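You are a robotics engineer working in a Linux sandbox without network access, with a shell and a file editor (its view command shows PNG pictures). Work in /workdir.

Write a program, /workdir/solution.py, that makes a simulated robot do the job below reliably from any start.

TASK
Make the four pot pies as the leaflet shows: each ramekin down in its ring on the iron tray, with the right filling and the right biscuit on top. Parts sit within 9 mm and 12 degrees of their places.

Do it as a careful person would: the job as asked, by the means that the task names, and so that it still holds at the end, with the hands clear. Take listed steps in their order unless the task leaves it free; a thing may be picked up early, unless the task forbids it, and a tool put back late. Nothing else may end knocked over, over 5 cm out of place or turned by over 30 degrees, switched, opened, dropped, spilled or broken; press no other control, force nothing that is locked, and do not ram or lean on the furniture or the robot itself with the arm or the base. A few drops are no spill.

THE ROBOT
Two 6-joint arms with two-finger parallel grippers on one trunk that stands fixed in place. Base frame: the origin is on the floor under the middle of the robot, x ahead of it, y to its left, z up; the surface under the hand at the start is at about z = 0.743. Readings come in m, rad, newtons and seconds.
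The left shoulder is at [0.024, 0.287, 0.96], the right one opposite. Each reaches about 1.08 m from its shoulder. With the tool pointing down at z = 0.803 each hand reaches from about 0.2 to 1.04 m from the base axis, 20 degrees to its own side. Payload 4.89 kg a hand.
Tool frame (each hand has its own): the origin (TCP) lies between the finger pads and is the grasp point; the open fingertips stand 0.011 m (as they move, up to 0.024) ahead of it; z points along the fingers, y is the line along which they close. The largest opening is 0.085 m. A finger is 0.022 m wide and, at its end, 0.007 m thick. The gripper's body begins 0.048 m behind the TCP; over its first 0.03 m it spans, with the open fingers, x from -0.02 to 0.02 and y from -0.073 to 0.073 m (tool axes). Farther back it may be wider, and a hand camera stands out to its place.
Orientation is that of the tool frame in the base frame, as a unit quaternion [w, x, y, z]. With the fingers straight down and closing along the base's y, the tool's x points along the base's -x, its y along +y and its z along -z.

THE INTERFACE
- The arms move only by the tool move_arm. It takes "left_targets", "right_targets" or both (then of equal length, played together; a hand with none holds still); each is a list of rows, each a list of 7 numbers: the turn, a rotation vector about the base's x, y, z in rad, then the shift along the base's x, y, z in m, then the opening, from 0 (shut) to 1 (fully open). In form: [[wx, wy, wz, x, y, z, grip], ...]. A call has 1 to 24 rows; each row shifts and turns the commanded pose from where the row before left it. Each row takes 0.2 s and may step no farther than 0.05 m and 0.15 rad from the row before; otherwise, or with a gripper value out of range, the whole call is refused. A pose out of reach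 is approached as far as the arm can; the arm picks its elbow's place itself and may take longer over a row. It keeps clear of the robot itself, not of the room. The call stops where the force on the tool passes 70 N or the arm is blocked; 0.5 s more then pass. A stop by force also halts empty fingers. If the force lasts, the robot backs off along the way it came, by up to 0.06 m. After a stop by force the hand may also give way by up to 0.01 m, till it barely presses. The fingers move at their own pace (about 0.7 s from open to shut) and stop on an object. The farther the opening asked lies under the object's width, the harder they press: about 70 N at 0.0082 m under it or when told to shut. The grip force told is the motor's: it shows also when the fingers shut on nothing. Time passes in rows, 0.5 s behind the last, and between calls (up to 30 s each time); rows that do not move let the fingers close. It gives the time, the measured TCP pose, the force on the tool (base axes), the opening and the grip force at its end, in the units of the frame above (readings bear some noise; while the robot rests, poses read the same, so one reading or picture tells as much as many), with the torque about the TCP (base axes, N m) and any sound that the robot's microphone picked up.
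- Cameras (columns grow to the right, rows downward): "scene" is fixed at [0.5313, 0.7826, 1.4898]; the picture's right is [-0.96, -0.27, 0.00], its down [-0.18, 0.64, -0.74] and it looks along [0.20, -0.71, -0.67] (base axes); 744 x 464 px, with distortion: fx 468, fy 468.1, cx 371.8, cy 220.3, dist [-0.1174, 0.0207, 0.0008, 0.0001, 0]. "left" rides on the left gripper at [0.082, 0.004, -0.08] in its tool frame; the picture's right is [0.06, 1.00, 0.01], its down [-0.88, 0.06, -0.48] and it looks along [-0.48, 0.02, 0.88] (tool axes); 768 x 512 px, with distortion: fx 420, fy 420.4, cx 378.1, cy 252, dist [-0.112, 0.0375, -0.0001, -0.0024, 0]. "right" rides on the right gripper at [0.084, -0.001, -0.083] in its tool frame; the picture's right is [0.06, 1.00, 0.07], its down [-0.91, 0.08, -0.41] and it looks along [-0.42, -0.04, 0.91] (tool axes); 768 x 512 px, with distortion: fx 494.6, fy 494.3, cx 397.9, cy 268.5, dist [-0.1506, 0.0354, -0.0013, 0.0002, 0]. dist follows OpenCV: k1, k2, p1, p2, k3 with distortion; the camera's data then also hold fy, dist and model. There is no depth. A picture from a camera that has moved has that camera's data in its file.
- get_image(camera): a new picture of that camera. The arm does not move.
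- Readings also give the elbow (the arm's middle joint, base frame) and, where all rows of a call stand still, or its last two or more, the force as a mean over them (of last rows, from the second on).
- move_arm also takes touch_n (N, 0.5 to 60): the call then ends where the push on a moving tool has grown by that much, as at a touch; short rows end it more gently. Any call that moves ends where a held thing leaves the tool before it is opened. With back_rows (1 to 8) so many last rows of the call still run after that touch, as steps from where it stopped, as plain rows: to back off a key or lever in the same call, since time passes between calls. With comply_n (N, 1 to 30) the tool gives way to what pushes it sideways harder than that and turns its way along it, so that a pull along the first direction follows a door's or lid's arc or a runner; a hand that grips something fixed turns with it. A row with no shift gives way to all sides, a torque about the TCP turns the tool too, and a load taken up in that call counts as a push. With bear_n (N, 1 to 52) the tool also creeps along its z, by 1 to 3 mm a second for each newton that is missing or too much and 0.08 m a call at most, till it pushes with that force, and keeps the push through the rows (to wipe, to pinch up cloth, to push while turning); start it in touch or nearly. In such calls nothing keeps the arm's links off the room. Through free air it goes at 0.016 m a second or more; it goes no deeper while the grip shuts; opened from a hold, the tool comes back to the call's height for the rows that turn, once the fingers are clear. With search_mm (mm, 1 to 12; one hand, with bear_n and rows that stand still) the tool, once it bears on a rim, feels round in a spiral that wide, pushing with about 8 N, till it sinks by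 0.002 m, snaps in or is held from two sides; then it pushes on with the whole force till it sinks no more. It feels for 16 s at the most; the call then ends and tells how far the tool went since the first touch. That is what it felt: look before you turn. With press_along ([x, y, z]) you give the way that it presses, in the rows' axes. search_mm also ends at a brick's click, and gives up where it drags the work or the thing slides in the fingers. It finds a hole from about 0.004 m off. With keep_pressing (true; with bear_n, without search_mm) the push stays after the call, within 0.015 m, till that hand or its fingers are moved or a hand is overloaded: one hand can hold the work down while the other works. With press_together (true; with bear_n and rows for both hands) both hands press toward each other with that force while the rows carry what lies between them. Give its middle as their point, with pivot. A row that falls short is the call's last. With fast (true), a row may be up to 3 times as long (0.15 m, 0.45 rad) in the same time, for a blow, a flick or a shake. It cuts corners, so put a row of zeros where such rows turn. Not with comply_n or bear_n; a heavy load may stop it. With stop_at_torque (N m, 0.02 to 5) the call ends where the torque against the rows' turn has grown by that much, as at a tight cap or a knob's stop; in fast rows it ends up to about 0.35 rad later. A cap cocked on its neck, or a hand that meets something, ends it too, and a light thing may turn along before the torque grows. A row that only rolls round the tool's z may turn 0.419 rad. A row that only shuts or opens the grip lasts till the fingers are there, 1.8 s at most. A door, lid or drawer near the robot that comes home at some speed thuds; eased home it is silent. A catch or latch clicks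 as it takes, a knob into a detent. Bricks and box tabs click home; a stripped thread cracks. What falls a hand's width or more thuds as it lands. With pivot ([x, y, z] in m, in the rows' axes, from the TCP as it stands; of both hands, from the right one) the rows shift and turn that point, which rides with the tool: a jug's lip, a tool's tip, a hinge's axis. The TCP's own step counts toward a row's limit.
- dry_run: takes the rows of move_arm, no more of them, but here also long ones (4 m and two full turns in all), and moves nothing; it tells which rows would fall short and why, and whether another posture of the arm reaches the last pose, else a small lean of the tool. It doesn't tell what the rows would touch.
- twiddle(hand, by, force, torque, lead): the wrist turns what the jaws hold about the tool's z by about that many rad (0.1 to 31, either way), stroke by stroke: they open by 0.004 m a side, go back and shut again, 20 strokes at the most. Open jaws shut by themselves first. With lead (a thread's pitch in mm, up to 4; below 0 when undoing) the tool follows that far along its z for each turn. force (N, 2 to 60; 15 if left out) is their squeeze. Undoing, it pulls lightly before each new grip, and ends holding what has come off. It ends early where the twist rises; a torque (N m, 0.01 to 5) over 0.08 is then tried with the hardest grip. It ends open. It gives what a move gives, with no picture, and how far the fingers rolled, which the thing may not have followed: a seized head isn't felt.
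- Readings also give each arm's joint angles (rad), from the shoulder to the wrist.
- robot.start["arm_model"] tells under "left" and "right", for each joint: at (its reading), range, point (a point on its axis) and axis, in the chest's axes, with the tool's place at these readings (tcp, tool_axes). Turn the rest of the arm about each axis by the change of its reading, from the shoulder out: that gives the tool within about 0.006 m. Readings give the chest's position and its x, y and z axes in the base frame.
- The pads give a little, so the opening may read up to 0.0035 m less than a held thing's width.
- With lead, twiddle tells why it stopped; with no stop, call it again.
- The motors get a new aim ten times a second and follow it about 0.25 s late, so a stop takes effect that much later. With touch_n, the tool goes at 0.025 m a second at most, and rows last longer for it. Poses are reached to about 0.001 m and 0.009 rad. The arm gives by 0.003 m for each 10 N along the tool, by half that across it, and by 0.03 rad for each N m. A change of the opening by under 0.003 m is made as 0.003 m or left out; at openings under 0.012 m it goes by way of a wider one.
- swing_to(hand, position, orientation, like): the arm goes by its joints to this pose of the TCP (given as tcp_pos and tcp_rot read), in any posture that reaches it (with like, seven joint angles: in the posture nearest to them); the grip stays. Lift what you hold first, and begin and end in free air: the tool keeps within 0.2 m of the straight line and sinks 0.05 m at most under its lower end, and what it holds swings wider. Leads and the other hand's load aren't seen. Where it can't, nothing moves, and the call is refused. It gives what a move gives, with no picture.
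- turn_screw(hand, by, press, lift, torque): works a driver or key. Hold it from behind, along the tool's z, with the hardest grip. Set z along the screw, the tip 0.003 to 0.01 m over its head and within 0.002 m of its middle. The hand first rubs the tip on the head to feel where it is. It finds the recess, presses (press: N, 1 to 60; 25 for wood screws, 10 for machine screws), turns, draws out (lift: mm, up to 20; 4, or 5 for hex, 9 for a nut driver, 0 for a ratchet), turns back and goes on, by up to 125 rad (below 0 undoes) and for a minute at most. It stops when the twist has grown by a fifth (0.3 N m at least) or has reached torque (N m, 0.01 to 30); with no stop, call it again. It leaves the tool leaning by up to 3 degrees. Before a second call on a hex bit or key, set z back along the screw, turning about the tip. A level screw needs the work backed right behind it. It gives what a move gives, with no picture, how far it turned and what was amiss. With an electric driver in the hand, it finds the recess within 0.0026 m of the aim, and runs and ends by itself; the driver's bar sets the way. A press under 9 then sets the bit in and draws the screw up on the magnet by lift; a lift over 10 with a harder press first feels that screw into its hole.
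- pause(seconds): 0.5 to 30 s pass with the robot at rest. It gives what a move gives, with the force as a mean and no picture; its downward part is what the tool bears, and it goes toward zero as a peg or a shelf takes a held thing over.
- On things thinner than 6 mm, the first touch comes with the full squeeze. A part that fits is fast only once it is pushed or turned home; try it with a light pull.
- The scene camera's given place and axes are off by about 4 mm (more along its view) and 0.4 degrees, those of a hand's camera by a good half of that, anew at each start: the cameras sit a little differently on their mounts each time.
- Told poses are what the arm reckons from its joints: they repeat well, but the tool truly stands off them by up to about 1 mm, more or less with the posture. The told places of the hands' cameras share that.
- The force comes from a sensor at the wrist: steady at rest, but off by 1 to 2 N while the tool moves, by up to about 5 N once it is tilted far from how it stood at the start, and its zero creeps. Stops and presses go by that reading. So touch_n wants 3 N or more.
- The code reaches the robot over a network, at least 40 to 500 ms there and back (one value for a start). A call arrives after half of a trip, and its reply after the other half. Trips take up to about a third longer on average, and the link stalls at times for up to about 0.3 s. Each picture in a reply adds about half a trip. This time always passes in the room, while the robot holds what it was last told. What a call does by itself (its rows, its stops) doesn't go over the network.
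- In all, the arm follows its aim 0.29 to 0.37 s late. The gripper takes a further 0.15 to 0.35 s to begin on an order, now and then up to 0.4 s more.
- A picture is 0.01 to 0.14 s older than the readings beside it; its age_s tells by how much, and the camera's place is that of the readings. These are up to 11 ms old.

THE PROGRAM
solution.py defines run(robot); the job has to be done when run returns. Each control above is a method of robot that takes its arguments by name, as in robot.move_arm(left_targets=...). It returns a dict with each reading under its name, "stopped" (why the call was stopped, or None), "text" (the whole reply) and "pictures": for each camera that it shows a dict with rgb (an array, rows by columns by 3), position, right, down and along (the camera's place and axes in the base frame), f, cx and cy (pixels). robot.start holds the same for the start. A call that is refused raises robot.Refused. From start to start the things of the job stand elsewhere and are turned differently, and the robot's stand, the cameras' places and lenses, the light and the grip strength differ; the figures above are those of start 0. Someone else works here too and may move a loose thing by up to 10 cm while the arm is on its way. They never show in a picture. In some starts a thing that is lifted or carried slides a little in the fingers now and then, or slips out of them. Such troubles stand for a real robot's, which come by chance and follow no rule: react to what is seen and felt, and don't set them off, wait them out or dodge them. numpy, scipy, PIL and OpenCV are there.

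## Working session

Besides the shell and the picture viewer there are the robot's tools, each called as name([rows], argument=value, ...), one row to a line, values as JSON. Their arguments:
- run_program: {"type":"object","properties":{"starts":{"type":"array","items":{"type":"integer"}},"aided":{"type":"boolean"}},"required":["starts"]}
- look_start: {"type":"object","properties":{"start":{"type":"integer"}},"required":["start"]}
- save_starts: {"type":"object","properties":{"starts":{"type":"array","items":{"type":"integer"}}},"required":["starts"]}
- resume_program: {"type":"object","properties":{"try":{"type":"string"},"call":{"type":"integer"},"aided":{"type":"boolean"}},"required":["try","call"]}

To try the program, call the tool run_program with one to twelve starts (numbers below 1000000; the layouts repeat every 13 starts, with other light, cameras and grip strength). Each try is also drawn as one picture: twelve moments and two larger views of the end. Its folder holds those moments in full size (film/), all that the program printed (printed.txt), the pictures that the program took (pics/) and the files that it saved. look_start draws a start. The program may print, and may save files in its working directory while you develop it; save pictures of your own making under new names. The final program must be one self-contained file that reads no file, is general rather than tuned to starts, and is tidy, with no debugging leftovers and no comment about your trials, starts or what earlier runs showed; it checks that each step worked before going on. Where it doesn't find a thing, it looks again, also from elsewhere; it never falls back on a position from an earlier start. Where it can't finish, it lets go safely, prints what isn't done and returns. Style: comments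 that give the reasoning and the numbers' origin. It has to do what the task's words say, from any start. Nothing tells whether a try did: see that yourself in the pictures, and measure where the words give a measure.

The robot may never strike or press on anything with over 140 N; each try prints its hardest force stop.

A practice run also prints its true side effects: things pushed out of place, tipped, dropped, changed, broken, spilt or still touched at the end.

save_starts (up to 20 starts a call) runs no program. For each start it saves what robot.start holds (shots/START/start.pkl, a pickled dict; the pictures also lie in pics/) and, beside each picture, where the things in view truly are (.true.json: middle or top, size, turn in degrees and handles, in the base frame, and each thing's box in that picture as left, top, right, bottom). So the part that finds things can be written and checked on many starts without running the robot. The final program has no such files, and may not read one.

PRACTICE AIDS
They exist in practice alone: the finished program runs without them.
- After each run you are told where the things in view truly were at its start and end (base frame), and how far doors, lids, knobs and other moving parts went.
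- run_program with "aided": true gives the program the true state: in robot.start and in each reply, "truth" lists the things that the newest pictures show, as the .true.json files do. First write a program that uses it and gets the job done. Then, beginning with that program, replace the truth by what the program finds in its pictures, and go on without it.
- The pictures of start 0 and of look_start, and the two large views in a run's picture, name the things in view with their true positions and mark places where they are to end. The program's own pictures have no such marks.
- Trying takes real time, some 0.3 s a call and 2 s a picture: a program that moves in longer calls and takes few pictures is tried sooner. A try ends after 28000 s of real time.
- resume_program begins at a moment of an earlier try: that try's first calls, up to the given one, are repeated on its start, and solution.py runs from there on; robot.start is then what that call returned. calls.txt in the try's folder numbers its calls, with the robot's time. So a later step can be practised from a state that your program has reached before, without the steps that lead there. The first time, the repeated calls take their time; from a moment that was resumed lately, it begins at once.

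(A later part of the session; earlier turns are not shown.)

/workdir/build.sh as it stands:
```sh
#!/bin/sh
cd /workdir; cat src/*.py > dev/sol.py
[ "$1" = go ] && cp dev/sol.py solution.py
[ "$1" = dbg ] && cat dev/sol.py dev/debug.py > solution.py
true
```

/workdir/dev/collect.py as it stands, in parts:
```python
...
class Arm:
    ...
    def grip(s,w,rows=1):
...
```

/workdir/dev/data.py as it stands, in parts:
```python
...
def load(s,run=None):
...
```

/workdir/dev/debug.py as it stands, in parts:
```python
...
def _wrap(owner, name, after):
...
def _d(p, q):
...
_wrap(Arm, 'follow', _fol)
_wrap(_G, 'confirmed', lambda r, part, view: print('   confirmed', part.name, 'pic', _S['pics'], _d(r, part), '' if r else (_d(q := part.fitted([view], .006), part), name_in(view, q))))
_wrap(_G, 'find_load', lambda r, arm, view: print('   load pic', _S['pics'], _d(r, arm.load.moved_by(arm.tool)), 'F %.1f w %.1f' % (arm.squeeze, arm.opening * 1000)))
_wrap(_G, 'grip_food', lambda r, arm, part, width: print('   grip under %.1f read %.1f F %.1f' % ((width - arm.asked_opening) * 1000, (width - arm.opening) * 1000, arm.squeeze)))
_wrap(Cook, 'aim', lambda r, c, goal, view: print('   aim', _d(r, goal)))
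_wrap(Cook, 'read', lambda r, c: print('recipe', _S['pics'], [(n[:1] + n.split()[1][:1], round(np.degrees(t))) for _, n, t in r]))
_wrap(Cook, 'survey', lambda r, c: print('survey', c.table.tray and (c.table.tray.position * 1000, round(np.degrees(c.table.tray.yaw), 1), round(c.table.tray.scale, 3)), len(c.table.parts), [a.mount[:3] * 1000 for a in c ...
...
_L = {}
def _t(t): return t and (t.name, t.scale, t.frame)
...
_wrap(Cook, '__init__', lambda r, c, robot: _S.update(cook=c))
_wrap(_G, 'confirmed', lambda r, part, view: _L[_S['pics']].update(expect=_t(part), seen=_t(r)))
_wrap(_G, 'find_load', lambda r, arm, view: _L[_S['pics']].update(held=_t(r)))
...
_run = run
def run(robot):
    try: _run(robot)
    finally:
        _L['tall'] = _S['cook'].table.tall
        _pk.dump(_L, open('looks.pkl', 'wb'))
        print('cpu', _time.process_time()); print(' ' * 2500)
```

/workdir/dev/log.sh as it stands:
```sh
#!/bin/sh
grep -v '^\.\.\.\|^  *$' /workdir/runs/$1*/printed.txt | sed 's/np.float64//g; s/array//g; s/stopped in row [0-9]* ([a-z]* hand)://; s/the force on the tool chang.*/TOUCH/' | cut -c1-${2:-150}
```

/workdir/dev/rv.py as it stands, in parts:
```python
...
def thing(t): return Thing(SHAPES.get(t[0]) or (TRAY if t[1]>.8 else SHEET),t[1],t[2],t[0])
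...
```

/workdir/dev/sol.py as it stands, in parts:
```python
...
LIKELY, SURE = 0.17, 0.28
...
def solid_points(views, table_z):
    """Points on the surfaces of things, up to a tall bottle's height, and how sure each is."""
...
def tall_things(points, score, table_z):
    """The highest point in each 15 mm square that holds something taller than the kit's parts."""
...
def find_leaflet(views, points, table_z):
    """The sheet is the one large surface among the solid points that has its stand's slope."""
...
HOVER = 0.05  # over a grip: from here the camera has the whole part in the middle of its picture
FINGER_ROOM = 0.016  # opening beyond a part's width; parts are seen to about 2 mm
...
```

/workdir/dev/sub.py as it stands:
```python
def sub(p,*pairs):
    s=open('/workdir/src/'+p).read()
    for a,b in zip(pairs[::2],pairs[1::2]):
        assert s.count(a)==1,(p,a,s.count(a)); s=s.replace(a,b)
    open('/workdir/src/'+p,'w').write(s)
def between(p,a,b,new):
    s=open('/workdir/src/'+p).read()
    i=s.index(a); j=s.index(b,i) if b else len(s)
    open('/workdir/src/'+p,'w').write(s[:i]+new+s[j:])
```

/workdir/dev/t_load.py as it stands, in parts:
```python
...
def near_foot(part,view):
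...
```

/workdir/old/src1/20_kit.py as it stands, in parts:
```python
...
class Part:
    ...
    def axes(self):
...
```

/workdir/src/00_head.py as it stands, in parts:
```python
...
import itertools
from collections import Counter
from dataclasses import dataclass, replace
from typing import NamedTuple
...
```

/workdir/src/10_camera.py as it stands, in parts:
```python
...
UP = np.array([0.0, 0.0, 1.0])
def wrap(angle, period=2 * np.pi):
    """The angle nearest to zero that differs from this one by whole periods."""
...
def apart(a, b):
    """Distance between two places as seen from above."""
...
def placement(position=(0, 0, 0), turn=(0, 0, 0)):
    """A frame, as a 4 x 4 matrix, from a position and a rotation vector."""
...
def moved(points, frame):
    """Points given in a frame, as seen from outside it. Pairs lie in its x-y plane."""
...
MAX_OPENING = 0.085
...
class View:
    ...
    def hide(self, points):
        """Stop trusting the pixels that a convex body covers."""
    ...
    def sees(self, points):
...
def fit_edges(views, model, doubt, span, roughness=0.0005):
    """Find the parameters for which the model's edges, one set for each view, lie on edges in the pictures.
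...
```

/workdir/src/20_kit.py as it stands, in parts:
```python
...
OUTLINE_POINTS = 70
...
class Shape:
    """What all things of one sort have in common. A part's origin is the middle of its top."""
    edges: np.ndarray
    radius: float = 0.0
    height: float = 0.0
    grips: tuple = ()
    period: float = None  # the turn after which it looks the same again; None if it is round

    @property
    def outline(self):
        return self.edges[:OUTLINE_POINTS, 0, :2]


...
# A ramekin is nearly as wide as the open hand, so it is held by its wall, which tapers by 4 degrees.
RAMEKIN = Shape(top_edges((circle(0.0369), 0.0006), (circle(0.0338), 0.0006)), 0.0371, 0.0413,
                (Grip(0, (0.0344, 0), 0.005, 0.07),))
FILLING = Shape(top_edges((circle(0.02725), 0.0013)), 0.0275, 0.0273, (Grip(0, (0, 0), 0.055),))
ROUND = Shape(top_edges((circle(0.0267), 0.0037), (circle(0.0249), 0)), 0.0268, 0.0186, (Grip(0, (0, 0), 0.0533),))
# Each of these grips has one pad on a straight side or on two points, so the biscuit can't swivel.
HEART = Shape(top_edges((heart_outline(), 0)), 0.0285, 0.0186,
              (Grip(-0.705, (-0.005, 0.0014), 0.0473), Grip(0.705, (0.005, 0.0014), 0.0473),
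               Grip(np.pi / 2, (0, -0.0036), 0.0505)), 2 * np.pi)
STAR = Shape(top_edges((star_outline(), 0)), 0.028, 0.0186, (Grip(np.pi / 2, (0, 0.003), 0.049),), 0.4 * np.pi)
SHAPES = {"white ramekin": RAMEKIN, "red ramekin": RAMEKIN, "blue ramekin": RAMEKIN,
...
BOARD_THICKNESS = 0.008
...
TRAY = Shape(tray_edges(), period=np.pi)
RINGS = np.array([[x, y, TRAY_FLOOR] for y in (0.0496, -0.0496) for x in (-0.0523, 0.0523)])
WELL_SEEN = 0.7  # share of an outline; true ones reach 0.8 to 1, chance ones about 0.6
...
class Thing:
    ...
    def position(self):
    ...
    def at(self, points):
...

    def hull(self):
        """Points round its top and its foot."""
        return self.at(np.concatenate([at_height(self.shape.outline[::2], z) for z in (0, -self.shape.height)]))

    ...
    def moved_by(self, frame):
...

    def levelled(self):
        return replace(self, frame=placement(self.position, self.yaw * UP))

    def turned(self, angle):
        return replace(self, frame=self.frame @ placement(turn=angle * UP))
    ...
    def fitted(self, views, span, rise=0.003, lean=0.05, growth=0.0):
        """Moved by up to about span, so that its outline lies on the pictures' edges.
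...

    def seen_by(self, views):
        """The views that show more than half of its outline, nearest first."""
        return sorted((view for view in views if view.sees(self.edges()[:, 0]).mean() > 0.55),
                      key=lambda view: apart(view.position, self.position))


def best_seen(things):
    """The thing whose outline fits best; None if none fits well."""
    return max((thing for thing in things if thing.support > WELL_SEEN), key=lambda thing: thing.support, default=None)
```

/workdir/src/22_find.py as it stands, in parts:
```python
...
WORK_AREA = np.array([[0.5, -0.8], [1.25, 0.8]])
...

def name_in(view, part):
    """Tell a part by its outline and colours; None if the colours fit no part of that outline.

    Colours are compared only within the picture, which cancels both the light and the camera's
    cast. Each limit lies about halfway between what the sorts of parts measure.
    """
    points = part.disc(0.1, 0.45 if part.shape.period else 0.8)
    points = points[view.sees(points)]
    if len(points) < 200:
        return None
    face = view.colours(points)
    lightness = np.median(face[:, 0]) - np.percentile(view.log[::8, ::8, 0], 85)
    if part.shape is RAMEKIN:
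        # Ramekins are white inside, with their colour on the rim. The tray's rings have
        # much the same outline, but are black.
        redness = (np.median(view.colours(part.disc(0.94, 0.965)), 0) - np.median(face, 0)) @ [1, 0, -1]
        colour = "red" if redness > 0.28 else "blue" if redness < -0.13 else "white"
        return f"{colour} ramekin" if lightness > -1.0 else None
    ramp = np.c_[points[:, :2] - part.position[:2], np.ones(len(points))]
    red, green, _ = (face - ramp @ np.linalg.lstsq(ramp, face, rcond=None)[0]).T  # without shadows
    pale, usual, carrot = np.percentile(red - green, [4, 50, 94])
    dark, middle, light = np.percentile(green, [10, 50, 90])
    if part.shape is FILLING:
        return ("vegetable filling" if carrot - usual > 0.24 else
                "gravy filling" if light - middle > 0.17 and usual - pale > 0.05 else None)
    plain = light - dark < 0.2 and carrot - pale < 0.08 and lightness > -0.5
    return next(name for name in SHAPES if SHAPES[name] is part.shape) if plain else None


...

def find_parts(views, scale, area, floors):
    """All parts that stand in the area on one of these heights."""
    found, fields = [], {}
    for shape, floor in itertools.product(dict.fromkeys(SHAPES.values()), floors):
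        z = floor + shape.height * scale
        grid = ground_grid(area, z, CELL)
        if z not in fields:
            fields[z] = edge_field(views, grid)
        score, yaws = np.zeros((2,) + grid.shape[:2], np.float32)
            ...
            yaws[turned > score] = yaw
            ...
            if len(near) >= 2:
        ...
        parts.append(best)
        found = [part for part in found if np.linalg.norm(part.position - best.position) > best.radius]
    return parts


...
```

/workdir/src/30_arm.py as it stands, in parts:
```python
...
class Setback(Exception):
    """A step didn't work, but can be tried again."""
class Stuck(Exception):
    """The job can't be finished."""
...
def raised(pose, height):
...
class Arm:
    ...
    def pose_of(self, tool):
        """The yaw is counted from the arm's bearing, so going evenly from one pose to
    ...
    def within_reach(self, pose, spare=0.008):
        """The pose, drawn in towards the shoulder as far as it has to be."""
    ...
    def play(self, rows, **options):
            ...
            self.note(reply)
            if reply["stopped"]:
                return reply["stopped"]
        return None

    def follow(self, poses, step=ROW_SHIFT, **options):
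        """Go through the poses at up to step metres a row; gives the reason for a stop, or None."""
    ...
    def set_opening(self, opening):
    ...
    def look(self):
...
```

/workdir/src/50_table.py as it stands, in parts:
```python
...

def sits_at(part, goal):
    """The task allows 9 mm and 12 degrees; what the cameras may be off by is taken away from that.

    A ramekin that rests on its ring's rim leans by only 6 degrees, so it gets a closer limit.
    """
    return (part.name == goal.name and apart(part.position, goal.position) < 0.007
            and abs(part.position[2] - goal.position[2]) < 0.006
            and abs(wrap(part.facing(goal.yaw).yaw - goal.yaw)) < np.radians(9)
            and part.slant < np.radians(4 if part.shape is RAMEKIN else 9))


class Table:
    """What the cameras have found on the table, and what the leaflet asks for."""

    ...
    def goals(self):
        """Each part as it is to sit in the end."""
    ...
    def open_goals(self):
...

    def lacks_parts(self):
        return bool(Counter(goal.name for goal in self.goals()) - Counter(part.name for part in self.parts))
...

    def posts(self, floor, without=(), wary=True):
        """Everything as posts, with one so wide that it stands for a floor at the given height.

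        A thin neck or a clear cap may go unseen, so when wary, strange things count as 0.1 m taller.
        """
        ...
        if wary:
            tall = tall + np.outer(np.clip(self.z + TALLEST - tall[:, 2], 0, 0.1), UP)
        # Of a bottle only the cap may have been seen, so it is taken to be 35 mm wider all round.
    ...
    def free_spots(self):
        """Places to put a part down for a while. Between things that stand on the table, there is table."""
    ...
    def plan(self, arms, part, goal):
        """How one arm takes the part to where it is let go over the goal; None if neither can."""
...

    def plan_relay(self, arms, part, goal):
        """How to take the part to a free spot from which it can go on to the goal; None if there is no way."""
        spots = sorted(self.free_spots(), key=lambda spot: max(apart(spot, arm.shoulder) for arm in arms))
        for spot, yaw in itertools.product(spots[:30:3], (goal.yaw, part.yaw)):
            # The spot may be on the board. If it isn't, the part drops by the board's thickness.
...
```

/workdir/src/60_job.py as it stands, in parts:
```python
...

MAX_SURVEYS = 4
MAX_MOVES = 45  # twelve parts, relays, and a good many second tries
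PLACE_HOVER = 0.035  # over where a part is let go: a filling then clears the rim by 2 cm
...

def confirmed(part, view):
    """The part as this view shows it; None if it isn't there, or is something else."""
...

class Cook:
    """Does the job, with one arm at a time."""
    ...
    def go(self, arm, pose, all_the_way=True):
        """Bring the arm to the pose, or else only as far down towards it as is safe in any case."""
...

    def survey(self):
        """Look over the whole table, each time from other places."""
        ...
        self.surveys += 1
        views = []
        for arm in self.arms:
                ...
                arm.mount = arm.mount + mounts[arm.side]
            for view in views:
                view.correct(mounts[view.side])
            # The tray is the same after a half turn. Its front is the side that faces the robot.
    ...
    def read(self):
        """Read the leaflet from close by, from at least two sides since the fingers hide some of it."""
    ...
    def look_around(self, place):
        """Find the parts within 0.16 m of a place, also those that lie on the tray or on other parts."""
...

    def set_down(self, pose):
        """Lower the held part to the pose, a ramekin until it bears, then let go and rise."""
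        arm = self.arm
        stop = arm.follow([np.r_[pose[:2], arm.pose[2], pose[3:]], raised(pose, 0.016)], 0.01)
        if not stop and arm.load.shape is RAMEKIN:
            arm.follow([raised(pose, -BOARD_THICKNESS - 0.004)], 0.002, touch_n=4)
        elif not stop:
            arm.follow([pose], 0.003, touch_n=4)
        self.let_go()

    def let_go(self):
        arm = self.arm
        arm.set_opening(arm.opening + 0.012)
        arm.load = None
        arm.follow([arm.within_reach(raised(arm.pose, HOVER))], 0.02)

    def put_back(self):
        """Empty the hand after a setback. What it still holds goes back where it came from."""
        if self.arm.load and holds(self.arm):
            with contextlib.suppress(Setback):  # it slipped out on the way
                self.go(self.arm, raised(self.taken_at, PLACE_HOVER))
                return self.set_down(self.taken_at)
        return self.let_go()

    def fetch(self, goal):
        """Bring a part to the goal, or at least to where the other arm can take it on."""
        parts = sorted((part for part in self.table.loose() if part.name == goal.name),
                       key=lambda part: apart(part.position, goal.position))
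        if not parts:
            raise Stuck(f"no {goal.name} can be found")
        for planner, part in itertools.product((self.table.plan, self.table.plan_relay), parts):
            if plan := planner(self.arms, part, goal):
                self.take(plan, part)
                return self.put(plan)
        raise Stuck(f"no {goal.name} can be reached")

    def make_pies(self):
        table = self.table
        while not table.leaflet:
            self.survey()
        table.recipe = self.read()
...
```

```bash
cd /workdir/dev && python - <<'EOF'
from sub import *
sub('20_kit.py',
'''    height: float = 0.0
    grips: tuple = ()''','''    height: float = 0.0
    taper: float = 1.0  # size of its foot against that of its outline
    grips: tuple = ()''',
'''0.0371, 0.0413,
''','''0.0371, 0.0413, 0.895,
''',
'0.0275, 0.0273, (','0.0275, 0.0273, 0.89, (',
'''0.0268, 0.0186, (Grip''','''0.0268, 0.0186, 0.945,
              (Grip''',
'''0.0285, 0.0186,
''','''0.0285, 0.0186, 0.99,
''',
'''0.028, 0.0186, (Grip''','''0.028, 0.0186, 0.99,
             (Grip''',
'''    def hull(self):''','''    def near_foot(self, view):
        """The edges of its foot that face the camera, in its own axes."""
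        foot = self.shape.edges[:OUTLINE_POINTS] * self.shape.taper * [1, 1, 0] - self.shape.height * UP
        outwards = np.cross(foot[:, 1] - foot[:, 0], UP)
        sight = moved(view.position, np.linalg.inv(self.frame)) - foot[:, 0]
        facing = (outwards * sight).sum(1) / np.linalg.norm(outwards, axis=1) / np.linalg.norm(sight, axis=1)
        return foot[facing > 0.25]

    def hull(self):''',
'''    def levelled(self):
        return replace(self, frame=placement(self.position, self.yaw * UP))
''','''    def levelled(self):
        """Without a slant so small that it may be the cameras' error."""
        return replace(self, frame=placement(self.position, self.yaw * UP)) if self.slant < np.radians(6) else self
''',
'''def best_seen(things):
    """The thing whose outline fits best; None if none fits well."""
    return max((thing for thing in things if thing.support > WELL_SEEN), key=lambda thing: thing.support, default=None)''',
'''def best_seen(things, least=WELL_SEEN):
    """The thing whose outline fits best; None if none fits well."""
    return max((thing for thing in things if thing.support > least), key=lambda thing: thing.support, default=None)''',
'''    def seen_by(self, views):''','''    def gone_from(self, views):
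        """Whether the views show a fair stretch of where its outline should be, and it isn't there."""
        shown = sum(view.sees(self.edges()[:, 0]).sum() for view in views)
        # In shadow, some of the black tray's edge is lost.
        return shown > 25 and self.fitted(views, 0.003, rise=0, lean=0).support < (0.5 if self.shape is TRAY else 0.65)

    def seen_by(self, views):''')
sub('22_find.py',
'def name_in(view, part):','def name_in(view, part, slack=1):',
'''    cast. Each limit lies about halfway between what the sorts of parts measure.
''','''    cast. Each limit lies about halfway between what the sorts of parts measure. Slack
    widens those that the shadow of a hand close by may break.
''',
'if lightness > -1.0 else None','if lightness > -0.7 - 0.3 * slack else None',
'plain = light - dark < 0.2 and carrot - pale < 0.08 and lightness > -0.5','plain = light - dark < 0.2 * slack and carrot - pale < 0.08 * slack and lightness > -0.5 * slack',
'''        found = [part for part in found if np.linalg.norm(part.position - best.position) > best.radius]
''','''        found = [part for part in found if not rivals(part, best)]
''',
'''def find_parts(views''','''def rivals(a, b):
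    """Whether two parts would take up the same room. Food may lie in a ramekin, or on other food."""
    return ((a.shape is RAMEKIN) == (b.shape is RAMEKIN) and apart(a.position, b.position) < b.radius
            and abs(a.position[2] - b.position[2]) < 0.7 * min(a.height, b.height))


def find_parts(views''')
between('50_table.py','def sits_at','class Table','''def sits_at(part, goal):
    """The task allows 9 mm and 12 degrees; what the cameras may be off by is taken away from that.

    A ramekin that rests on its ring's rim leans by only 6 degrees, so it gets a closer limit.
    A filling needs no margin, since the wall keeps one that lies flat within the task's limits.
    """
    distance, angle = {RAMEKIN: (0.007, 4), FILLING: (0.009, 12)}.get(part.shape, (0.007, 9))
    return (part.name == goal.name and apart(part.position, goal.position) < distance
            and abs(part.position[2] - goal.position[2]) < distance
            and max(part.slant, abs(wrap(part.facing(goal.yaw).yaw - goal.yaw))) < np.radians(angle))


''')
between('50_table.py','    def lacks_parts','    def posts','''    def lacks(self, name):
        return sum(part.name == name for part in self.parts) < sum(goal.name == name for goal in self.goals())

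    def stack_at(self, place):
        return [part for part in self.parts if apart(part.position, place) < 0.015]

    def on_top_of(self, thing):
        return [part for part in self.stack_at(thing.position) if part.position[2] > thing.position[2] + 0.012]

    def update(self, views, area, floors):
        """Forget the parts that have gone, and take in those that the views show in the area."""
        if self.leaflet:  # its drawings look like parts
            for view in views:
                view.hide(self.leaflet.edges()[:, 0])
        self.parts = [part for part in self.parts
                      if self.on_top_of(part) or not part.gone_from(part.seen_by(views)[:4])]
        for part in find_parts(views, self.tray.scale, area, floors):
            # A ramekin's colour is told against its inside, so the name that it got while empty stays.
            names = [known.name for known in self.parts if rivals(known, part) and known.shape is RAMEKIN]
            self.parts = [known for known in self.parts if not rivals(known, part)]
            self.parts.append(replace(part, name=(names + [part.name])[0]))

    def renew(self, tray, views):
        """Start afresh from a survey. What is in its place has gone wherever the tray went."""
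        loose = self.loose()
        self.parts = [part.moved_by(tray.frame @ np.linalg.inv(self.tray.frame))
                      for part in self.parts if part not in loose]
        self.tray = tray
        points, score = solid_points(views, self.z)
        self.leaflet = find_leaflet(views, points[score > SURE], self.z)
        self.tall = tall_things(points, score, self.z)
        self.update(views, WORK_AREA, [self.z, self.z + BOARD_THICKNESS])

''')
sub('00_head.py','from collections import Counter\n','')
sub('30_arm.py','''            if reply["stopped"]:
''','''            if reply["stopped"]:
                if "left the tool" in reply["stopped"]:
                    self.load = None
''')
between('60_job.py','def confirmed','class Cook','''def believable(part, view):
    """Whether a close view bears out a part's outline and its face.

    From close by, clutter fits up to 0.8 of an outline, hence the face. A rim's colour
    isn't asked, since there it mirrors the hand.
    """
    name = name_in(view, part, slack=2)
    return part.support > 0.75 and (name == part.name or name and part.shape is RAMEKIN)


def confirmed(part, view):
    """The part as this view shows it; None if it isn't there, or is something else."""
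    # One view tells height only by size, and a filling stays a little narrower after a grip.
    doubt = {"rise": 0.001, "growth": 0.02} if part.shape in (FILLING, ROUND) else {}
    seen = best_seen(part.fitted([view], span, **doubt) for span in (0.003, 0.006))
    return seen if seen and believable(seen, view) else None


def grip_food(arm, part, width):
    """Close until the food is held with a few newtons, well under the 7 N that dent it.

    A biscuit pushes back by about 5 N for each millimetre, a filling by 0.3 to 1.3 N.
    """
    first, more = (0.0037, 0.001) if part.shape is FILLING else (0.0008, 0.0005)
    for step in range(5):
        opening = width - first - step * more
        if step:
            arm.set_opening(opening + 0.0045)  # the gripper makes no step under 3 mm
        arm.set_opening(opening)
        if arm.squeeze > 2.0:
            break


def find_load(arm, view):
    """The held part as the view shows it; None if it isn't there. It may have slid between the pads."""
    gripped = arm.load.moved_by(arm.tool)
    edges = np.r_[gripped.shape.edges, gripped.near_foot(view)]

    def slid(change):
        return arm.load.moved_by(arm.tool @ placement(change[:3], change[3:]))

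    def fit(x, z, swivel):
        guess = np.array([x, 0, z, 0, swivel, 0])
        change, support = fit_edges([view], lambda change: [slid(guess + change).at(edges)],
                                    [0.002, 0.0007, 0.004, 0.015, 0.05, 0.03], 0.003)
        return replace(slid(guess + change), support=support)

    def merit(part):
        """Each millimetre of slide has to earn itself by one per cent of the outline."""
        return part.support - 10 * np.linalg.norm(part.hull() - gripped.hull(), axis=1).mean()

    guesses = itertools.product((0, -0.005, 0.005), (0, 0.004, 0.008, 0.012), (0, -0.14, 0.14))
    held = max(itertools.starmap(fit, guesses), key=merit)
    if not believable(held, view):
        return None
    # Along the line of sight one view is good to 3 mm only, so a slide has to show across it.
    sight = (gripped.foot - view.position) / np.linalg.norm(gripped.foot - view.position)
    return held if np.linalg.norm(np.cross(held.foot - gripped.foot, sight)) > 0.002 else gripped


''')
between('60_job.py','    def survey(self)','        views = []','''    def survey(self, sought):
        """Look over the whole table, each time from other places."""
        if self.surveys == MAX_SURVEYS:
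            raise Stuck(f"{sought} can't be found")
        offset = 0.05 - 0.02 * self.surveys
        self.surveys += 1
''')
sub('60_job.py','MAX_SURVEYS = 4\nMAX_MOVES = 45','MAX_SURVEYS = 5\nMAX_MOVES = 36')
between('60_job.py','''        for view in views:
            view.hide(table.leaflet''','    def set_down','''        self.tray_in_doubt |= table.tray.gone_from(table.tray.seen_by(views))
        if not self.tray_in_doubt:
            floors = table.z + np.array([0, BOARD_THICKNESS, 0.018, 0.028, 0.038, 0.048])
            table.update(views, [place[:2] - 0.16, place[:2] + 0.16], floors)

    def take(self, plan, known):
        """Grip the part where it is now, and lift it."""
        arm = plan.arm
        arm.asked_opening = min(plan.width + FINGER_ROOM, MAX_OPENING)
        self.go(arm, raised(arm.pose_of(plan.part.frame @ plan.hold), HOVER))
        self.table.parts.remove(known)
        part = confirmed(known.facing(plan.part.yaw), arm.look())
        if not part:
            raise Setback(f"the {known.name} isn't where it was")
        part = part.levelled()
        self.taken_at = arm.pose_of(part.frame @ plan.hold)
        above = arm.pose_of(part.frame @ placement(0.03 * UP) @ plan.hold)
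        if arm.follow([above]) or arm.follow([self.taken_at], 0.004, touch_n=5):
            raise Setback(f"the fingers met something at the {part.name}")
        if part.shape is RAMEKIN:
            arm.set_opening(0)
        else:
            grip_food(arm, part, plan.width)
        squash = 1 if part.shape is RAMEKIN else min(1, arm.opening / plan.width)
        arm.load = part.moved_by(np.diag([1, squash, 1, 1]) @ np.linalg.inv(arm.tool))
        stop = arm.follow([raised(self.taken_at, HOVER)], 0.02)
        if not stop and confirmed(part, arm.look()):
            arm.load = None
        if stop or not arm.load:
            raise Setback(f"the {part.name} didn't come up with the hand")

    def aim(self, goal, view):
        """The goal, if the view doesn't show that its tray or ramekin has gone. Food is centred on the rim."""
        table = self.table
        if min(apart(goal.position, ring) for ring in table.tray.at(RINGS)) > 0.015:
            return goal  # only a free spot
        if goal.shape is RAMEKIN:
            base = table.tray
            for part in table.parts:
                view.hide(part.hull())
        else:
            base = next(part for part in table.stack_at(goal.position) if part.shape is RAMEKIN)
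            goal = goal.moved_by(placement((base.position - goal.position) * [1, 1, 0]))
        if base.gone_from([view]):
            raise Setback(f"the place for the {goal.name} isn't where it was")
        return goal

    def put(self, plan, goal):
        """Carry the held part to its goal, put it down there and see that it sits right."""
        arm = plan.arm
        planned = arm.pose_of(plan.goal.frame @ plan.hold)
        self.go(arm, raised(planned, PLACE_HOVER))
        view = arm.look()
        held = find_load(arm, view)
        if not held:
            raise Setback(f"the {goal.name} isn't in the fingers as it was gripped")
        view.hide(held.hull())
        target = self.aim(plan.goal, view)
        turn = placement(turn=wrap(target.yaw - held.yaw) * UP)
        pose = arm.pose_of(placement(target.foot) @ turn @ placement(-held.foot) @ arm.tool)
        if held.shape is not RAMEKIN:
            pose[2] = planned[2]  # what counts is the fingertips' height over the rim
        self.set_down(pose)
        part = confirmed(target.moved_by(placement((goal.position - target.position) * UP)), arm.look())
        if not (part and sits_at(part, goal)):
            raise Setback(f"the {goal.name} doesn't sit in its place yet")
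        self.table.parts.append(part)

''')
between('60_job.py','    def set_down','def run(','''    def set_down(self, pose):
        """Lower the held part to the pose, a ramekin until it bears, then let go and rise."""
        arm = self.arm
        if stop := arm.follow([np.r_[pose[:2], arm.pose[2], pose[3:]], raised(pose, 0.016)], 0.01):
            raise Setback(f"the {arm.side} arm stopped on its way down: {stop}")
        if arm.load.shape is RAMEKIN:
            arm.follow([raised(pose, -BOARD_THICKNESS - 0.004)], 0.002, touch_n=4)
        else:
            arm.follow([pose], 0.003, touch_n=4)
        self.let_go()

    def let_go(self):
        arm = self.arm
        arm.set_opening(arm.opening + 0.012)
        arm.load = None
        arm.follow([arm.within_reach(raised(arm.pose, HOVER))], 0.02)

    def put_back(self):
        """Empty the hand after a setback. What it still holds goes back where it came from."""
        if self.arm.load:
            with contextlib.suppress(Setback):  # it slipped out on the way
                self.go(self.arm, raised(self.taken_at, PLACE_HOVER))
                return self.set_down(self.taken_at)
        return self.let_go()

    def fetch(self, goal):
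        """Bring a part to the goal, or at least nearer to it. What lies in its place is dealt with first."""
        table = self.table
        loose = sorted(table.loose(), key=lambda part: apart(part.position, goal.position))
        in_the_way = [part for part in loose if apart(part.position, goal.position) < part.radius + goal.radius]
        parts = in_the_way or [part for part in loose if part.name == goal.name]
        for part in parts:
            if part.name == goal.name and (plan := table.plan(self.arms, part, goal)):
                self.take(plan, part)
                return self.put(plan, goal)
        for part in parts:
            if plan := table.plan_relay(self.arms, part):
                self.take(plan, part)
                return self.put(plan, plan.goal)
        raise Stuck(f"the {parts[0].name} can't be gripped where it lies")

    def recover(self):
        """Look where a step went wrong, and where its part has been put back."""
        place = self.arm.pose
        self.put_back()
        self.look_around(self.arm.pose)
        if apart(place, self.arm.pose) > 0.12:
            self.look_around(place)

    def make_pies(self):
        table = self.table
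        while not table.leaflet:
            self.survey("the leaflet" if table.tray else "the tray")
        table.recipe = self.read()
        for _ in range(MAX_MOVES):
            goal = next(iter(table.open_goals()), None)
            try:
                if self.tray_in_doubt:
                    self.survey("the tray")
                elif goal and table.lacks(goal.name):
                    self.survey(f"a {goal.name}")
                elif goal:
                    self.fetch(goal)
                else:  # a last look, in case a finished pie has been disturbed
                    self.look_around(table.tray.position)
                    if not self.tray_in_doubt and not table.open_goals():
                        return
            except Setback as setback:
                print(f"Looking again, because {setback}.")
                self.recover()
        raise Stuck("too many steps have gone wrong")


''')
between('50_table.py','    def plan_relay',"        for spot, yaw",'''    def plan_relay(self, arms, part):
        """How to take the part to a free spot from which it can go on to its place; None if there is no way."""
        goal = next(goal for goal in [*self.open_goals(), part] if goal.name == part.name)
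        spots = sorted(self.free_spots(), key=lambda spot: max(apart(spot, arm.shoulder) for arm in arms))
''')
EOF
sed -i 's/lambda r, c: print(.survey./lambda r, c, why: print("survey", why/' debug.py; cat t_plan.py; ls /tmp/scene*.pkl; cat t_find.py
```

```text
from cache import *
from sol import *
import sys,time
class R:
    start={f'{s}_{k}':v for s,g in (('left',1),('right',-1)) for k,v in dict(tcp_rot=[0,0,1,0],tcp_pos=[.5,.52*g,1.15],grip_width=.085,gripper_force=0).items()}
F={0:'VGGV',7:'VGGV',2:'GVVG',6:'GVVG',3:'VVGG',8:'VVGG',12:'VVGG'}
for s in map(int,sys.argv[1:]):
    tr,P,L,tt=pickle.load(open('/tmp/scene%d.pkl'%s,'rb'))
    T=Table(); T.tray=tr.facing(-np.pi/2); T.parts=P; T.leaflet=L; T.tall=tt
    T.recipe=[(i,c+' ramekin',0.) for i,c in enumerate(['white','white','red','blue'])]+[(i,{'V':'vegetable','G':'gravy'}[c]+' filling',0.) for i,c in enumerate(F.get(s%13,'GGVV'))]+[(i,c+' biscuit',0.) for i,c in enumerate(['round','round','heart','star'])]
    arms=[Arm(R,'left'),Arm(R,'right')]; out=[]; t0=time.time(); tr_=0
    while T.open_goals():
        goal=T.open_goals()[0]
        parts=sorted((p for p in T.loose() if p.name==goal.name),key=lambda p:apart(p.position,goal.position))
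        for planner,part in itertools.product((T.plan,T.plan_relay),parts):
            if plan:=planner(arms,part,goal): break
        if not plan: out.append('STUCK '+goal.name); T.parts.remove(part); T.parts.append(goal); continue
        a=plan.arm; T.parts.remove(part)
        a.pose=a.pose_of(plan.part.frame@plan.hold); a.load=replace(plan.part,frame=np.linalg.inv(plan.hold)); a.asked_opening=plan.width
        g=raised(a.pose_of(plan.goal.frame@plan.hold),PLACE_HOVER); t1=time.time()
        r=route(a,g,T.route_posts()); tr_+=time.time()-t1; up=r[:,2].max()-a.pose[2]; a.pose=g; a.load=None
        relay=planner!=T.plan
        T.parts.append(plan.goal if relay else goal)
        out.append('%s%s%s:%s%+d c%.1f h%d'%('RELAY ' if relay else '',goal.name[0],goal.name.split()[1][0],a.side[0].upper(),round(np.degrees(g[5])),plan.cost-abs(g[5]),up*1000))
    print(s,'%.0fs %.0fs'%(time.time()-t0,tr_),' | '.join(out))
/tmp/scene14.pkl
/tmp/scene15.pkl
/tmp/scene16.pkl
/tmp/scene17.pkl
/tmp/scene18.pkl
/tmp/scene19.pkl
/tmp/scene20.pkl
/tmp/scene21.pkl
/tmp/scene22.pkl
/tmp/scene23.pkl
/tmp/scene24.pkl
/tmp/scene25.pkl
from cache import *
from sol import *
import time,sys
E={}
for s in (list(map(int,sys.argv[1:])) or S):
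    V,T,mo=cviews(s); t=find(T,'tray')[0]; sc=t['size'][0]/0.291; z0=find(T,'board')[0]['foot_top_z'][0]
    Vs=[v for v in V if v.tag=='survey']; t0=time.time()
    tr,mo=find_tray(Vs); sup=tr.support; t1=time.time()
    for v in V: v.correct(mo[v.side])
    z=tr.position[2]
    P=find_parts(Vs,tr.scale,WORK_AREA,[z,z+.008]); t2=time.time()
    print(s,'tray',round(sup,2),((tr.position-[*t['centre'][:2],z0])*1000).round(1),round(np.degrees(wrap(tr.yaw-np.radians(t['yaw']),np.pi)),1),round(tr.scale/sc,4),'n',len(P),'minsup',round(min(p.support for p in P),2),'t',round(t1-t0,1),round(t2-t1,1))
    if s>13:
        Q,q=solid_points(Vs,z); L=find_leaflet(Vs,Q[q>SURE],z); tt=tall_things(Q,q,z)
        print('     leaflet',L and (round(L.support,2),round(L.scale,3)),round(time.time()-t2,1),[(t['size'][2],float(round(tt[np.hypot(*(tt[:,:2]-t['centre'][:2]).T)<.04,2].max(initial=z)-z,3))) for t in T if t['size'][2]>.06 and 'leaf' not in t['name']])
        pickle.dump((tr,P,L,tt),open('/tmp/scene%d.pkl'%s,'wb'))
    def err(p,t):
        q=true_part(t,sc)
        return [*(p.position-q.position)*1000,np.degrees(wrap(p.yaw-q.yaw,p.shape.period)) if p.shape.period else 0,np.degrees(p.slant)-t['tilt'],p.support]
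    used=set()
    for t in T:
        if t['name'] not in SHAPES: continue
        m=[p for p in P if apart(p.position,t['centre'])<.012 and p.name==t['name']]
        if not m: print('   MISS',t['name'],t['centre']); continue
        used.add(m[0]); E.setdefault(t['name'],[]).append(err(m[0],t))
        for v in V:
            if v.tag==t['name'] and apart(v.tool[:3,3]+.1*v.tool[:3,2],t['centre'])<.03:
                h=identified(m[0].fitted([v],.005),[v]); E.setdefault('H '+v.tag,[]).append(err(h,t))
                if h.name!=v.tag: print('   HOVER NAME',v.tag,h.name)
    for p in P:
        if p not in used: print('   EXTRA',p.name,p.position.round(3).tolist(),round(p.support,2))
for k in sorted(E):
    a=np.array(E[k]); print(f'{k:20}',a.mean(0).round(1)[:5],'sd',a.std(0).round(1)[:5],'max',np.abs(a).max(0).round(1)[:5],'sup',a[:,5].min().round(2))
```

```bash
cd /workdir/dev && python - <<'EOF'
from sub import *
sub('20_kit.py','def best_seen(things, least=WELL_SEEN):','def best_seen(things):','thing.support > least)','thing.support > WELL_SEEN)')
between('50_table.py','        for part in find_parts(views, self.tray.scale, area, floors):','    def posts','''        self.parts += [part for part in find_parts(views, self.tray.scale, area, floors)
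                       if not any(rivals(part, known) for known in self.parts)]

    def renew(self, tray, views):
        """Take in a survey. What is in its place has gone wherever the tray went."""
        loose = self.loose()
        self.parts = [part if part in loose else part.moved_by(tray.frame @ np.linalg.inv(self.tray.frame))
                      for part in self.parts]
        self.tray = tray
        points, score = solid_points(views, self.z)
        self.leaflet = find_leaflet(views, points[score > SURE], self.z)
        self.tall = tall_things(points, score, self.z)
        self.update(views, WORK_AREA, [self.z, self.z + BOARD_THICKNESS])

''')
EOF
cd .. && ./build.sh && cd dev && (python t_find.py 14 15 16 17 18 19 > /tmp/a.txt & python t_find.py 20 21 22 23 24 25 > /tmp/b.txt; wait; cat /tmp/a.txt /tmp/b.txt | grep -v ' sd ' | sed 's/np.float64//g' | cut -c1-170)
```

```text
14 tray 0.89 [-1.  -0.2  0.1] 0.2 1.0002 n 12 minsup 0.84 t 1.9 14.8
     leaflet ((0.95), (0.393)) 7.1 [(0.109, 0.116), (0.191, 0.192)]
15 tray 0.88 [-0.7  0.3  0.8] 0.4 0.9982 n 12 minsup 0.9 t 1.8 15.2
     leaflet ((0.99), (0.437)) 7.9 [(0.225, 0.224)]
16 tray 0.9 [-0.  -0.3 -0.2] 0.4 1.0016 n 12 minsup 0.85 t 1.3 14.8
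     leaflet ((1.0), (0.43)) 7.2 [(0.106, 0.102), (0.191, 0.238), (0.148, 0.154)]
17 tray 0.9 [-0.9  0.5 -0.9] -0.2 1.0015 n 12 minsup 0.85 t 1.4 14.3
     leaflet ((0.99), (0.4)) 7.2 [(0.092, 0.095), (0.148, 0.175), (0.106, 0.105)]
18 tray 0.88 [-1.   0.6 -0.7] 0.4 0.9998 n 12 minsup 0.84 t 1.6 15.6
     leaflet ((1.0), (0.453)) 9.0 [(0.225, 0.228), (0.148, 0.15)]
19 tray 0.88 [ 0.3 -1.1  0.5] 0.0 0.998 n 12 minsup 0.78 t 1.9 15.2
     leaflet ((1.0), (0.418)) 6.7 [(0.092, 0.098)]
20 tray 0.89 [-0.4 -0.1  1.1] -0.2 0.999 n 12 minsup 0.76 t 2.1 15.2
     leaflet ((1.0), (0.454)) 7.5 [(0.256, 0.259), (0.191, 0.192)]
21 tray 0.88 [ 0.2 -0.8 -0.6] 0.1 1.0005 n 12 minsup 0.9 t 1.9 15.0
     leaflet ((1.0), (0.439)) 8.3 [(0.106, 0.102)]
22 tray 0.89 [0.2 0.3 0.8] 0.3 1.0009 n 12 minsup 0.84 t 1.9 14.6
     leaflet ((1.0), (0.451)) 6.7 []
23 tray 0.88 [0.3 0.2 0.1] -0.3 0.9993 n 12 minsup 0.85 t 1.8 14.4
     leaflet ((0.99), (0.417)) 7.0 [(0.256, 0.259)]
24 tray 0.88 [ 0.3  0.4 -0.6] 0.0 1.0012 n 12 minsup 0.84 t 1.8 14.9
     leaflet ((1.0), (0.418)) 8.3 [(0.191, 0.15)]
25 tray 0.88 [-1.6  0.8  0.9] -0.1 0.9963 n 12 minsup 0.85 t 2.1 16.0
     leaflet ((0.98), (0.448)) 8.2 [(0.191, 0.192)]
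```

```bash
cd /workdir/dev && python - <<'EOF'
from sub import *
sub('50_table.py','count as 0.1 m taller','count as 6 cm taller','0, 0.1), UP)','0, 0.06), UP)')
s=open('t_plan.py').read()
s=s.replace("(T.plan,T.plan_relay)","(T.plan,lambda a,p,g:T.plan_relay(a,p))")
open('t_plan.py','w').write(s)
EOF
cd .. && ./build.sh && cd dev && (python t_plan.py 14 15 16 17 18 19 > /tmp/a.txt & python t_plan.py 20 21 22 23 24 25 > /tmp/b.txt; wait; cat /tmp/a.txt /tmp/b.txt | sed 's/ c0.0//g; s/ | /|/g')
```

```text
14 3s 2s wr:L+0 h58|wr:L+0 h58|rr:L+0 h57|br:L+0 h54|gf:L+0 h62|gf:R+0 h60|vf:L+0 h61|vf:R+0 h61|rb:R+0 h69|rb:R+0 h70|hb:R-10 c0.1 h71|sb:R+0 c0.2 h80
15 3s 1s wr:R+0 h57|wr:L+0 h56|rr:L+30 c0.1 h58|br:L+0 h51|gf:R+0 c0.1 h61|vf:R+0 h62|vf:R+10 c0.1 h62|gf:R+0 h61|rb:R+0 c0.1 h71|rb:R+0 h71|hb:R+10 c0.1 h72|sb:R+0 c0.2 h75
16 4s 2s wr:L+0 h59|wr:L+0 h55|rr:L+0 h55|br:L+0 h61|vf:L+10 c0.3 h149|vf:R-20 c0.1 h61|gf:R-10 h60|gf:R+20 c0.1 h68|rb:L+10 c0.1 h70|rb:R+20 h69|hb:R+10 c0.1 h71|sb:R+0 c0.3 h78
17 4s 2s wr:L+0 h59|wr:L+0 h61|rr:L+0 h60|br:L+10 h60|gf:R+10 c0.2 h59|gf:R+10 h59|vf:L+0 h60|vf:R+0 h60|rb:R+30 c1.3 h304|rb:R+0 c0.2 h88|hb:R+0 h70|sb:R+0 c0.2 h78
18 3s 2s wr:L+0 h55|wr:L+0 h54|rr:L+0 h57|br:L-30 h49|gf:R+0 h59|gf:R+0 h59|vf:L+0 c0.1 h60|vf:R+10 h59|rb:R+0 h68|rb:R+0 h68|hb:R+10 c0.1 h69|sb:R+0 c0.3 h77
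19 2s 1s wr:L+0 h58|wr:L+0 h64|rr:L+0 h58|br:L+0 h65|gf:L+0 h60|vf:L+0 h62|vf:R+10 c0.1 h61|gf:R+0 h60|rb:R-10 h70|rb:R+0 h70|hb:L+0 h72|sb:R+0 c0.2 h80
20 3s 2s wr:L+0 h61|wr:L+0 h66|rr:L+0 h59|br:L+0 h68|vf:L+20 c0.2 h64|gf:L+10 c0.1 h64|gf:R+0 c0.1 h63|vf:R+0 h64|rb:L+20 h73|rb:R+20 h73|hb:R+10 h74|sb:R+0 h75
21 2s 1s wr:L+0 h55|wr:L+0 h55|rr:L+0 h55|br:L+0 h52|vf:R+10 h61|vf:R+0 h60|gf:R+10 c0.1 h59|gf:R+0 h60|rb:R+10 h69|rb:R+0 h69|hb:R+10 c0.1 h70|sb:R+0 c0.3 h79
22 3s 1s wr:L+20 h65|wr:L+20 c0.1 h63|rr:L+0 h64|br:R+0 h41|gf:L+20 c0.1 h68|gf:R+0 c0.6 h60|vf:R+0 h60|vf:R+0 c0.1 h60|rb:R+20 h69|rb:R+0 c0.1 h68|hb:R+0 c0.1 h70|sb:R+0 c0.3 h78
23 3s 1s wr:L+0 h63|wr:L+0 h67|rr:L+0 h60|br:L+0 h65|gf:L-20 h61|gf:R+20 c0.1 h62|vf:L+0 c0.1 h63|vf:R+0 h63|rb:R+30 h73|rb:R+20 h72|hb:R+0 c0.2 h82|sb:R+0 c0.2 h82
24 2s 1s wr:L+0 h56|wr:L+0 h56|rr:L+0 h57|br:L+0 h50|gf:L+0 c0.1 h61|gf:R+20 c0.1 h68|vf:L+0 h61|vf:R+0 c0.1 h61|rb:R+20 c0.3 h78|rb:R+0 h69|hb:L+0 c0.1 h71|sb:R+0 c0.4 h79
25 3s 1s wr:L+0 c0.1 h68|wr:L+10 c0.1 h67|rr:R+0 c0.1 h52|br:R+0 h67|vf:R+0 c0.1 h63|vf:R+10 h63|gf:R+10 h62|gf:R+30 h69|rb:R+0 h72|rb:R+10 h72|hb:R+0 h74|sb:R+0 h74
```

```bash
cd /workdir && python - <<'EOF'
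s=open('dev/debug.py').read()
s=s.replace("_wrap(Cook, 'aim', lambda r, c, goal, view: print('   aim', _d(r, goal)))\n","")
s=s.replace("""_wrap(_G, 'confirmed', lambda r, part, view: print('   confirmed', part.name, 'pic', _S['pics'], _d(r, part), '' if r else (_d(q := part.fitted([view], .006), part), name_in(view, q))))""",
"""_wrap(_G, 'confirmed', lambda r, part, view: (r or not _S['cook'].arm.load) and print('   conf', _S['pics'], _d(r, part), '' if r else (_d(q := part.fitted([view], .006), part), name_in(view, q, 2))))""")
s=s.replace("_wrap(_G, 'confirmed', lambda r, part, view: _L[_S['pics']].update(expect=_t(part), seen=_t(r)))","_wrap(_G, 'confirmed', lambda r, part, view: _S['cook'].arm.load or _L[_S['pics']].update(expect=_t(part), seen=_t(r)))")
open('dev/debug.py','w').write(s)
EOF
./build.sh dbg && python -m pyflakes dev/sol.py 2>&1 | head; python -c "import solution"; cat runs/010_start26/*.txt | grep -v '^ *$' | tail -5 | cut -c1-200; ls runs/010_start26
```

```text
python3.13: No module named pyflakes
survey (array([847.8,   3.2, 743.7]), np.float64(-67.5), np.float64(0.999)) 10 [array([-0. ,  2.9,  1.5]), array([1.3, 0.2, 2. ])]
survey (array([847.8,   3.1, 743.8]), np.float64(-67.5), np.float64(1.0)) 10 [array([0.4, 3.1, 1.7]), array([1.4, 0.4, 1.7])]
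survey (array([847.9,   3.1, 743.7]), np.float64(-67.5), np.float64(1.0)) 10 [array([0.6, 2.9, 1.6]), array([1.4, 0.5, 1.7])]
Not finished, because no round biscuit can be found. Not in place: round biscuit, round biscuit.
cpu 111.547636608
calls.txt
film
film.png
looks.pkl
pics
printed.txt
solution.py
```

run_program(starts=[31,32,33,34], aided=true)

```text
start 31: the program ran to its end; ended at 2193 s after 830 calls; force stops 0; side effects: none; picture: runs/011_start31/film.png
truly, at the start (base frame, m): iron pie tray middle [0.768, 0.071, 0.744], turned -176.0 degrees; white ramekin middle [0.65, 0.286, 0.753], turned -41.0 degrees; white ramekin middle [0.761, 0.444, 0.753], turned -82.0 degrees; red ramekin middle [0.854, 0.291, 0.753], turned 94.0 degrees; blue ramekin middle [0.899, 0.505, 0.753], turned -90.0 degrees; gravy filling middle [0.751, -0.302, 0.754], turned -10.0 degrees; gravy filling middle [0.881, -0.315, 0.754], turned -68.0 degrees; vegetable filling middle [0.695, -0.215, 0.754], turned -155.0 degrees; vegetable filling middle [0.969, -0.282, 0.754], turned -76.0 degrees; round biscuit middle [0.791, -0.157, 0.75], turned -63.0 degrees; round biscuit middle [0.882, -0.158, 0.75], turned -44.0 degrees; heart biscuit middle [0.825, -0.222, 0.75], turned 28.0 degrees; star biscuit middle [0.672, -0.288, 0.742], turned -93.0 degrees; pastry board middle [0.836, -0.247, 0.737], turned -67.0 degrees
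truly, at the end (base frame, m): iron pie tray middle [0.768, 0.071, 0.744], turned -176.0 degrees; white ramekin middle [0.821, 0.027, 0.758], turned -32.0 degrees; white ramekin middle [0.721, 0.019, 0.758], turned -76.0 degrees; red ramekin middle [0.815, 0.123, 0.758], turned 102.0 degrees; blue ramekin middle [0.712, 0.115, 0.758], turned -145.0 degrees; gravy filling middle [0.751, -0.302, 0.754], turned -10.0 degrees; gravy filling middle [0.881, -0.315, 0.754], turned -68.0 degrees; vegetable filling middle [0.695, -0.215, 0.754], turned -155.0 degrees; vegetable filling middle [0.969, -0.282, 0.754], turned -76.0 degrees; round biscuit middle [0.791, -0.157, 0.75], turned -63.0 degrees; round biscuit middle [0.882, -0.158, 0.75], turned -44.0 degrees; heart biscuit middle [0.825, -0.222, 0.75], turned 28.0 degrees; star biscuit middle [0.672, -0.288, 0.742], turned -93.0 degrees; dish soap middle [0.754, 0.64, 0.846], turned -31.0 degrees

start 32: the program ran to its end; ended at 1848 s after 824 calls; force stops 0; side effects: pie top2 broken; picture: runs/011_start32/film.png
truly, at the start (base frame, m): iron pie tray middle [0.73, 0.147, 0.76], turned -151.0 degrees; white ramekin middle [0.78, 0.554, 0.77], turned -71.0 degrees; white ramekin middle [0.667, 0.407, 0.77], turned -71.0 degrees; red ramekin middle [0.626, 0.522, 0.77], turned -2.0 degrees; blue ramekin middle [0.89, 0.417, 0.77], turned -42.0 degrees; gravy filling middle [0.877, -0.161, 0.771], turned -102.0 degrees; vegetable filling middle [0.791, -0.305, 0.771], turned -88.0 degrees; vegetable filling middle [0.78, -0.091, 0.771], turned 103.0 degrees; gravy filling middle [0.662, -0.129, 0.771], turned -15.0 degrees; round biscuit middle [0.789, -0.177, 0.766], turned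 44.0 degrees; round biscuit middle [0.869, -0.074, 0.766], turned -159.0 degrees; heart biscuit middle [0.668, -0.208, 0.766], turned 149.0 degrees; star biscuit middle [0.713, -0.408, 0.758], turned 32.0 degrees; pastry board middle [0.794, -0.199, 0.752], turned -76.0 degrees
truly, at the end (base frame, m): iron pie tray middle [0.73, 0.147, 0.76], turned -151.0 degrees; white ramekin middle [0.707, 0.074, 0.775], turned -73.0 degrees; white ramekin middle [0.805, 0.129, 0.775], turned -73.0 degrees; red ramekin middle [0.755, 0.22, 0.775], turned 0.0 degrees; blue ramekin middle [0.656, 0.165, 0.775], turned -43.0 degrees; gravy filling middle [0.656, 0.163, 0.773], turned -104.0 degrees; vegetable filling middle [0.756, 0.219, 0.773], turned -89.0 degrees; vegetable filling middle [0.706, 0.072, 0.773], turned 118.0 degrees; gravy filling middle [0.806, 0.129, 0.773], turned -16.0 degrees; round biscuit middle [0.789, -0.177, 0.766], turned 44.0 degrees; round biscuit middle [1.866, 10.382, -59.982], turned -158.0 degrees; heart biscuit middle [0.668, -0.208, 0.766], turned 149.0 degrees; star biscuit middle [0.713, -0.408, 0.758], turned 32.0 degrees

start 33: the program ran to its end; ended at 2474 s after 1130 calls; force stops 0; side effects: none; picture: runs/011_start33/film.png
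truly, at the start (base frame, m): iron pie tray middle [0.843, 0.068, 0.752], turned -83.0 degrees; white ramekin middle [0.724, 0.298, 0.763], turned 79.0 degrees; white ramekin middle [0.801, 0.458, 0.763], turned 168.0 degrees; red ramekin middle [0.678, 0.451, 0.763], turned 27.0 degrees; blue ramekin middle [0.868, 0.331, 0.763], turned 55.0 degrees; vegetable filling middle [0.864, -0.158, 0.762], turned 126.0 degrees; gravy filling middle [0.772, -0.17, 0.762], turned 145.0 degrees; gravy filling middle [0.809, -0.347, 0.762], turned -32.0 degrees; vegetable filling middle [0.714, -0.334, 0.762], turned -29.0 degrees; round biscuit middle [0.939, -0.306, 0.757], turned 77.0 degrees; round biscuit middle [0.73, -0.231, 0.757], turned -48.0 degrees; heart biscuit middle [0.945, -0.17, 0.757], turned -109.0 degrees; star biscuit middle [0.838, -0.265, 0.757], turned -140.0 degrees; pastry board middle [0.85, -0.253, 0.743], turned -102.0 degrees; hot sauce bottle middle [1.094, -0.432, 0.835], turned -31.0 degrees
truly, at the end (base frame, m): iron pie tray middle [0.843, 0.068, 0.752], turned -83.0 degrees; white ramekin middle [0.701, 0.239, 0.763], turned 59.0 degrees; white ramekin middle [0.801, 0.458, 0.763], turned 168.0 degrees; red ramekin middle [0.678, 0.451, 0.763], turned 27.0 degrees; blue ramekin middle [0.868, 0.331, 0.763], turned 55.0 degrees; vegetable filling middle [0.864, -0.158, 0.762], turned 126.0 degrees; gravy filling middle [0.772, -0.17, 0.762], turned 145.0 degrees; gravy filling middle [0.809, -0.347, 0.762], turned -32.0 degrees; vegetable filling middle [0.714, -0.334, 0.762], turned -29.0 degrees; round biscuit middle [0.939, -0.306, 0.757], turned 77.0 degrees; round biscuit middle [0.73, -0.231, 0.757], turned -48.0 degrees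; heart biscuit middle [0.945, -0.17, 0.757], turned -109.0 degrees; star biscuit middle [0.838, -0.265, 0.757], turned -140.0 degrees

start 34: the program ran to its end; ended at 3222 s after 1187 calls; force stops 0; side effects: none; picture: runs/011_start34/film.png
truly, at the start (base frame, m): iron pie tray middle [0.813, 0.013, 0.744], turned -165.0 degrees; white ramekin middle [0.681, 0.255, 0.753], turned -80.0 degrees; white ramekin middle [0.828, 0.362, 0.753], turned 142.0 degrees; red ramekin middle [0.671, 0.387, 0.753], turned 26.0 degrees; blue ramekin middle [0.833, 0.216, 0.753], turned -34.0 degrees; vegetable filling middle [0.681, -0.209, 0.754], turned -86.0 degrees; vegetable filling middle [0.796, -0.173, 0.754], turned -145.0 degrees; gravy filling middle [0.809, -0.298, 0.754], turned 14.0 degrees; gravy filling middle [0.93, -0.283, 0.754], turned -78.0 degrees; round biscuit middle [0.774, -0.364, 0.75], turned -30.0 degrees; round biscuit middle [0.874, -0.172, 0.75], turned 66.0 degrees; heart biscuit middle [0.712, -0.294, 0.75], turned 149.0 degrees; star biscuit middle [0.822, -0.474, 0.742], turned 169.0 degrees; pastry board middle [0.813, -0.277, 0.737], turned -85.0 degrees
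truly, at the end (base frame, m): iron pie tray middle [0.813, 0.013, 0.744], turned -165.0 degrees; white ramekin middle [0.879, -0.022, 0.758], turned -53.0 degrees; white ramekin middle [0.832, 0.365, 0.753], turned 146.0 degrees; red ramekin middle [0.671, 0.387, 0.753], turned 26.0 degrees; blue ramekin middle [0.833, 0.216, 0.753], turned -34.0 degrees; vegetable filling middle [0.681, -0.209, 0.754], turned -86.0 degrees; vegetable filling middle [0.796, -0.173, 0.754], turned -145.0 degrees; gravy filling middle [0.809, -0.298, 0.754], turned 14.0 degrees; gravy filling middle [0.93, -0.283, 0.754], turned -78.0 degrees; round biscuit middle [0.774, -0.364, 0.75], turned -30.0 degrees; round biscuit middle [0.874, -0.172, 0.75], turned 66.0 degrees; heart biscuit middle [0.712, -0.294, 0.75], turned 149.0 degrees; star biscuit middle [0.822, -0.474, 0.742], turned 169.0 degrees
```

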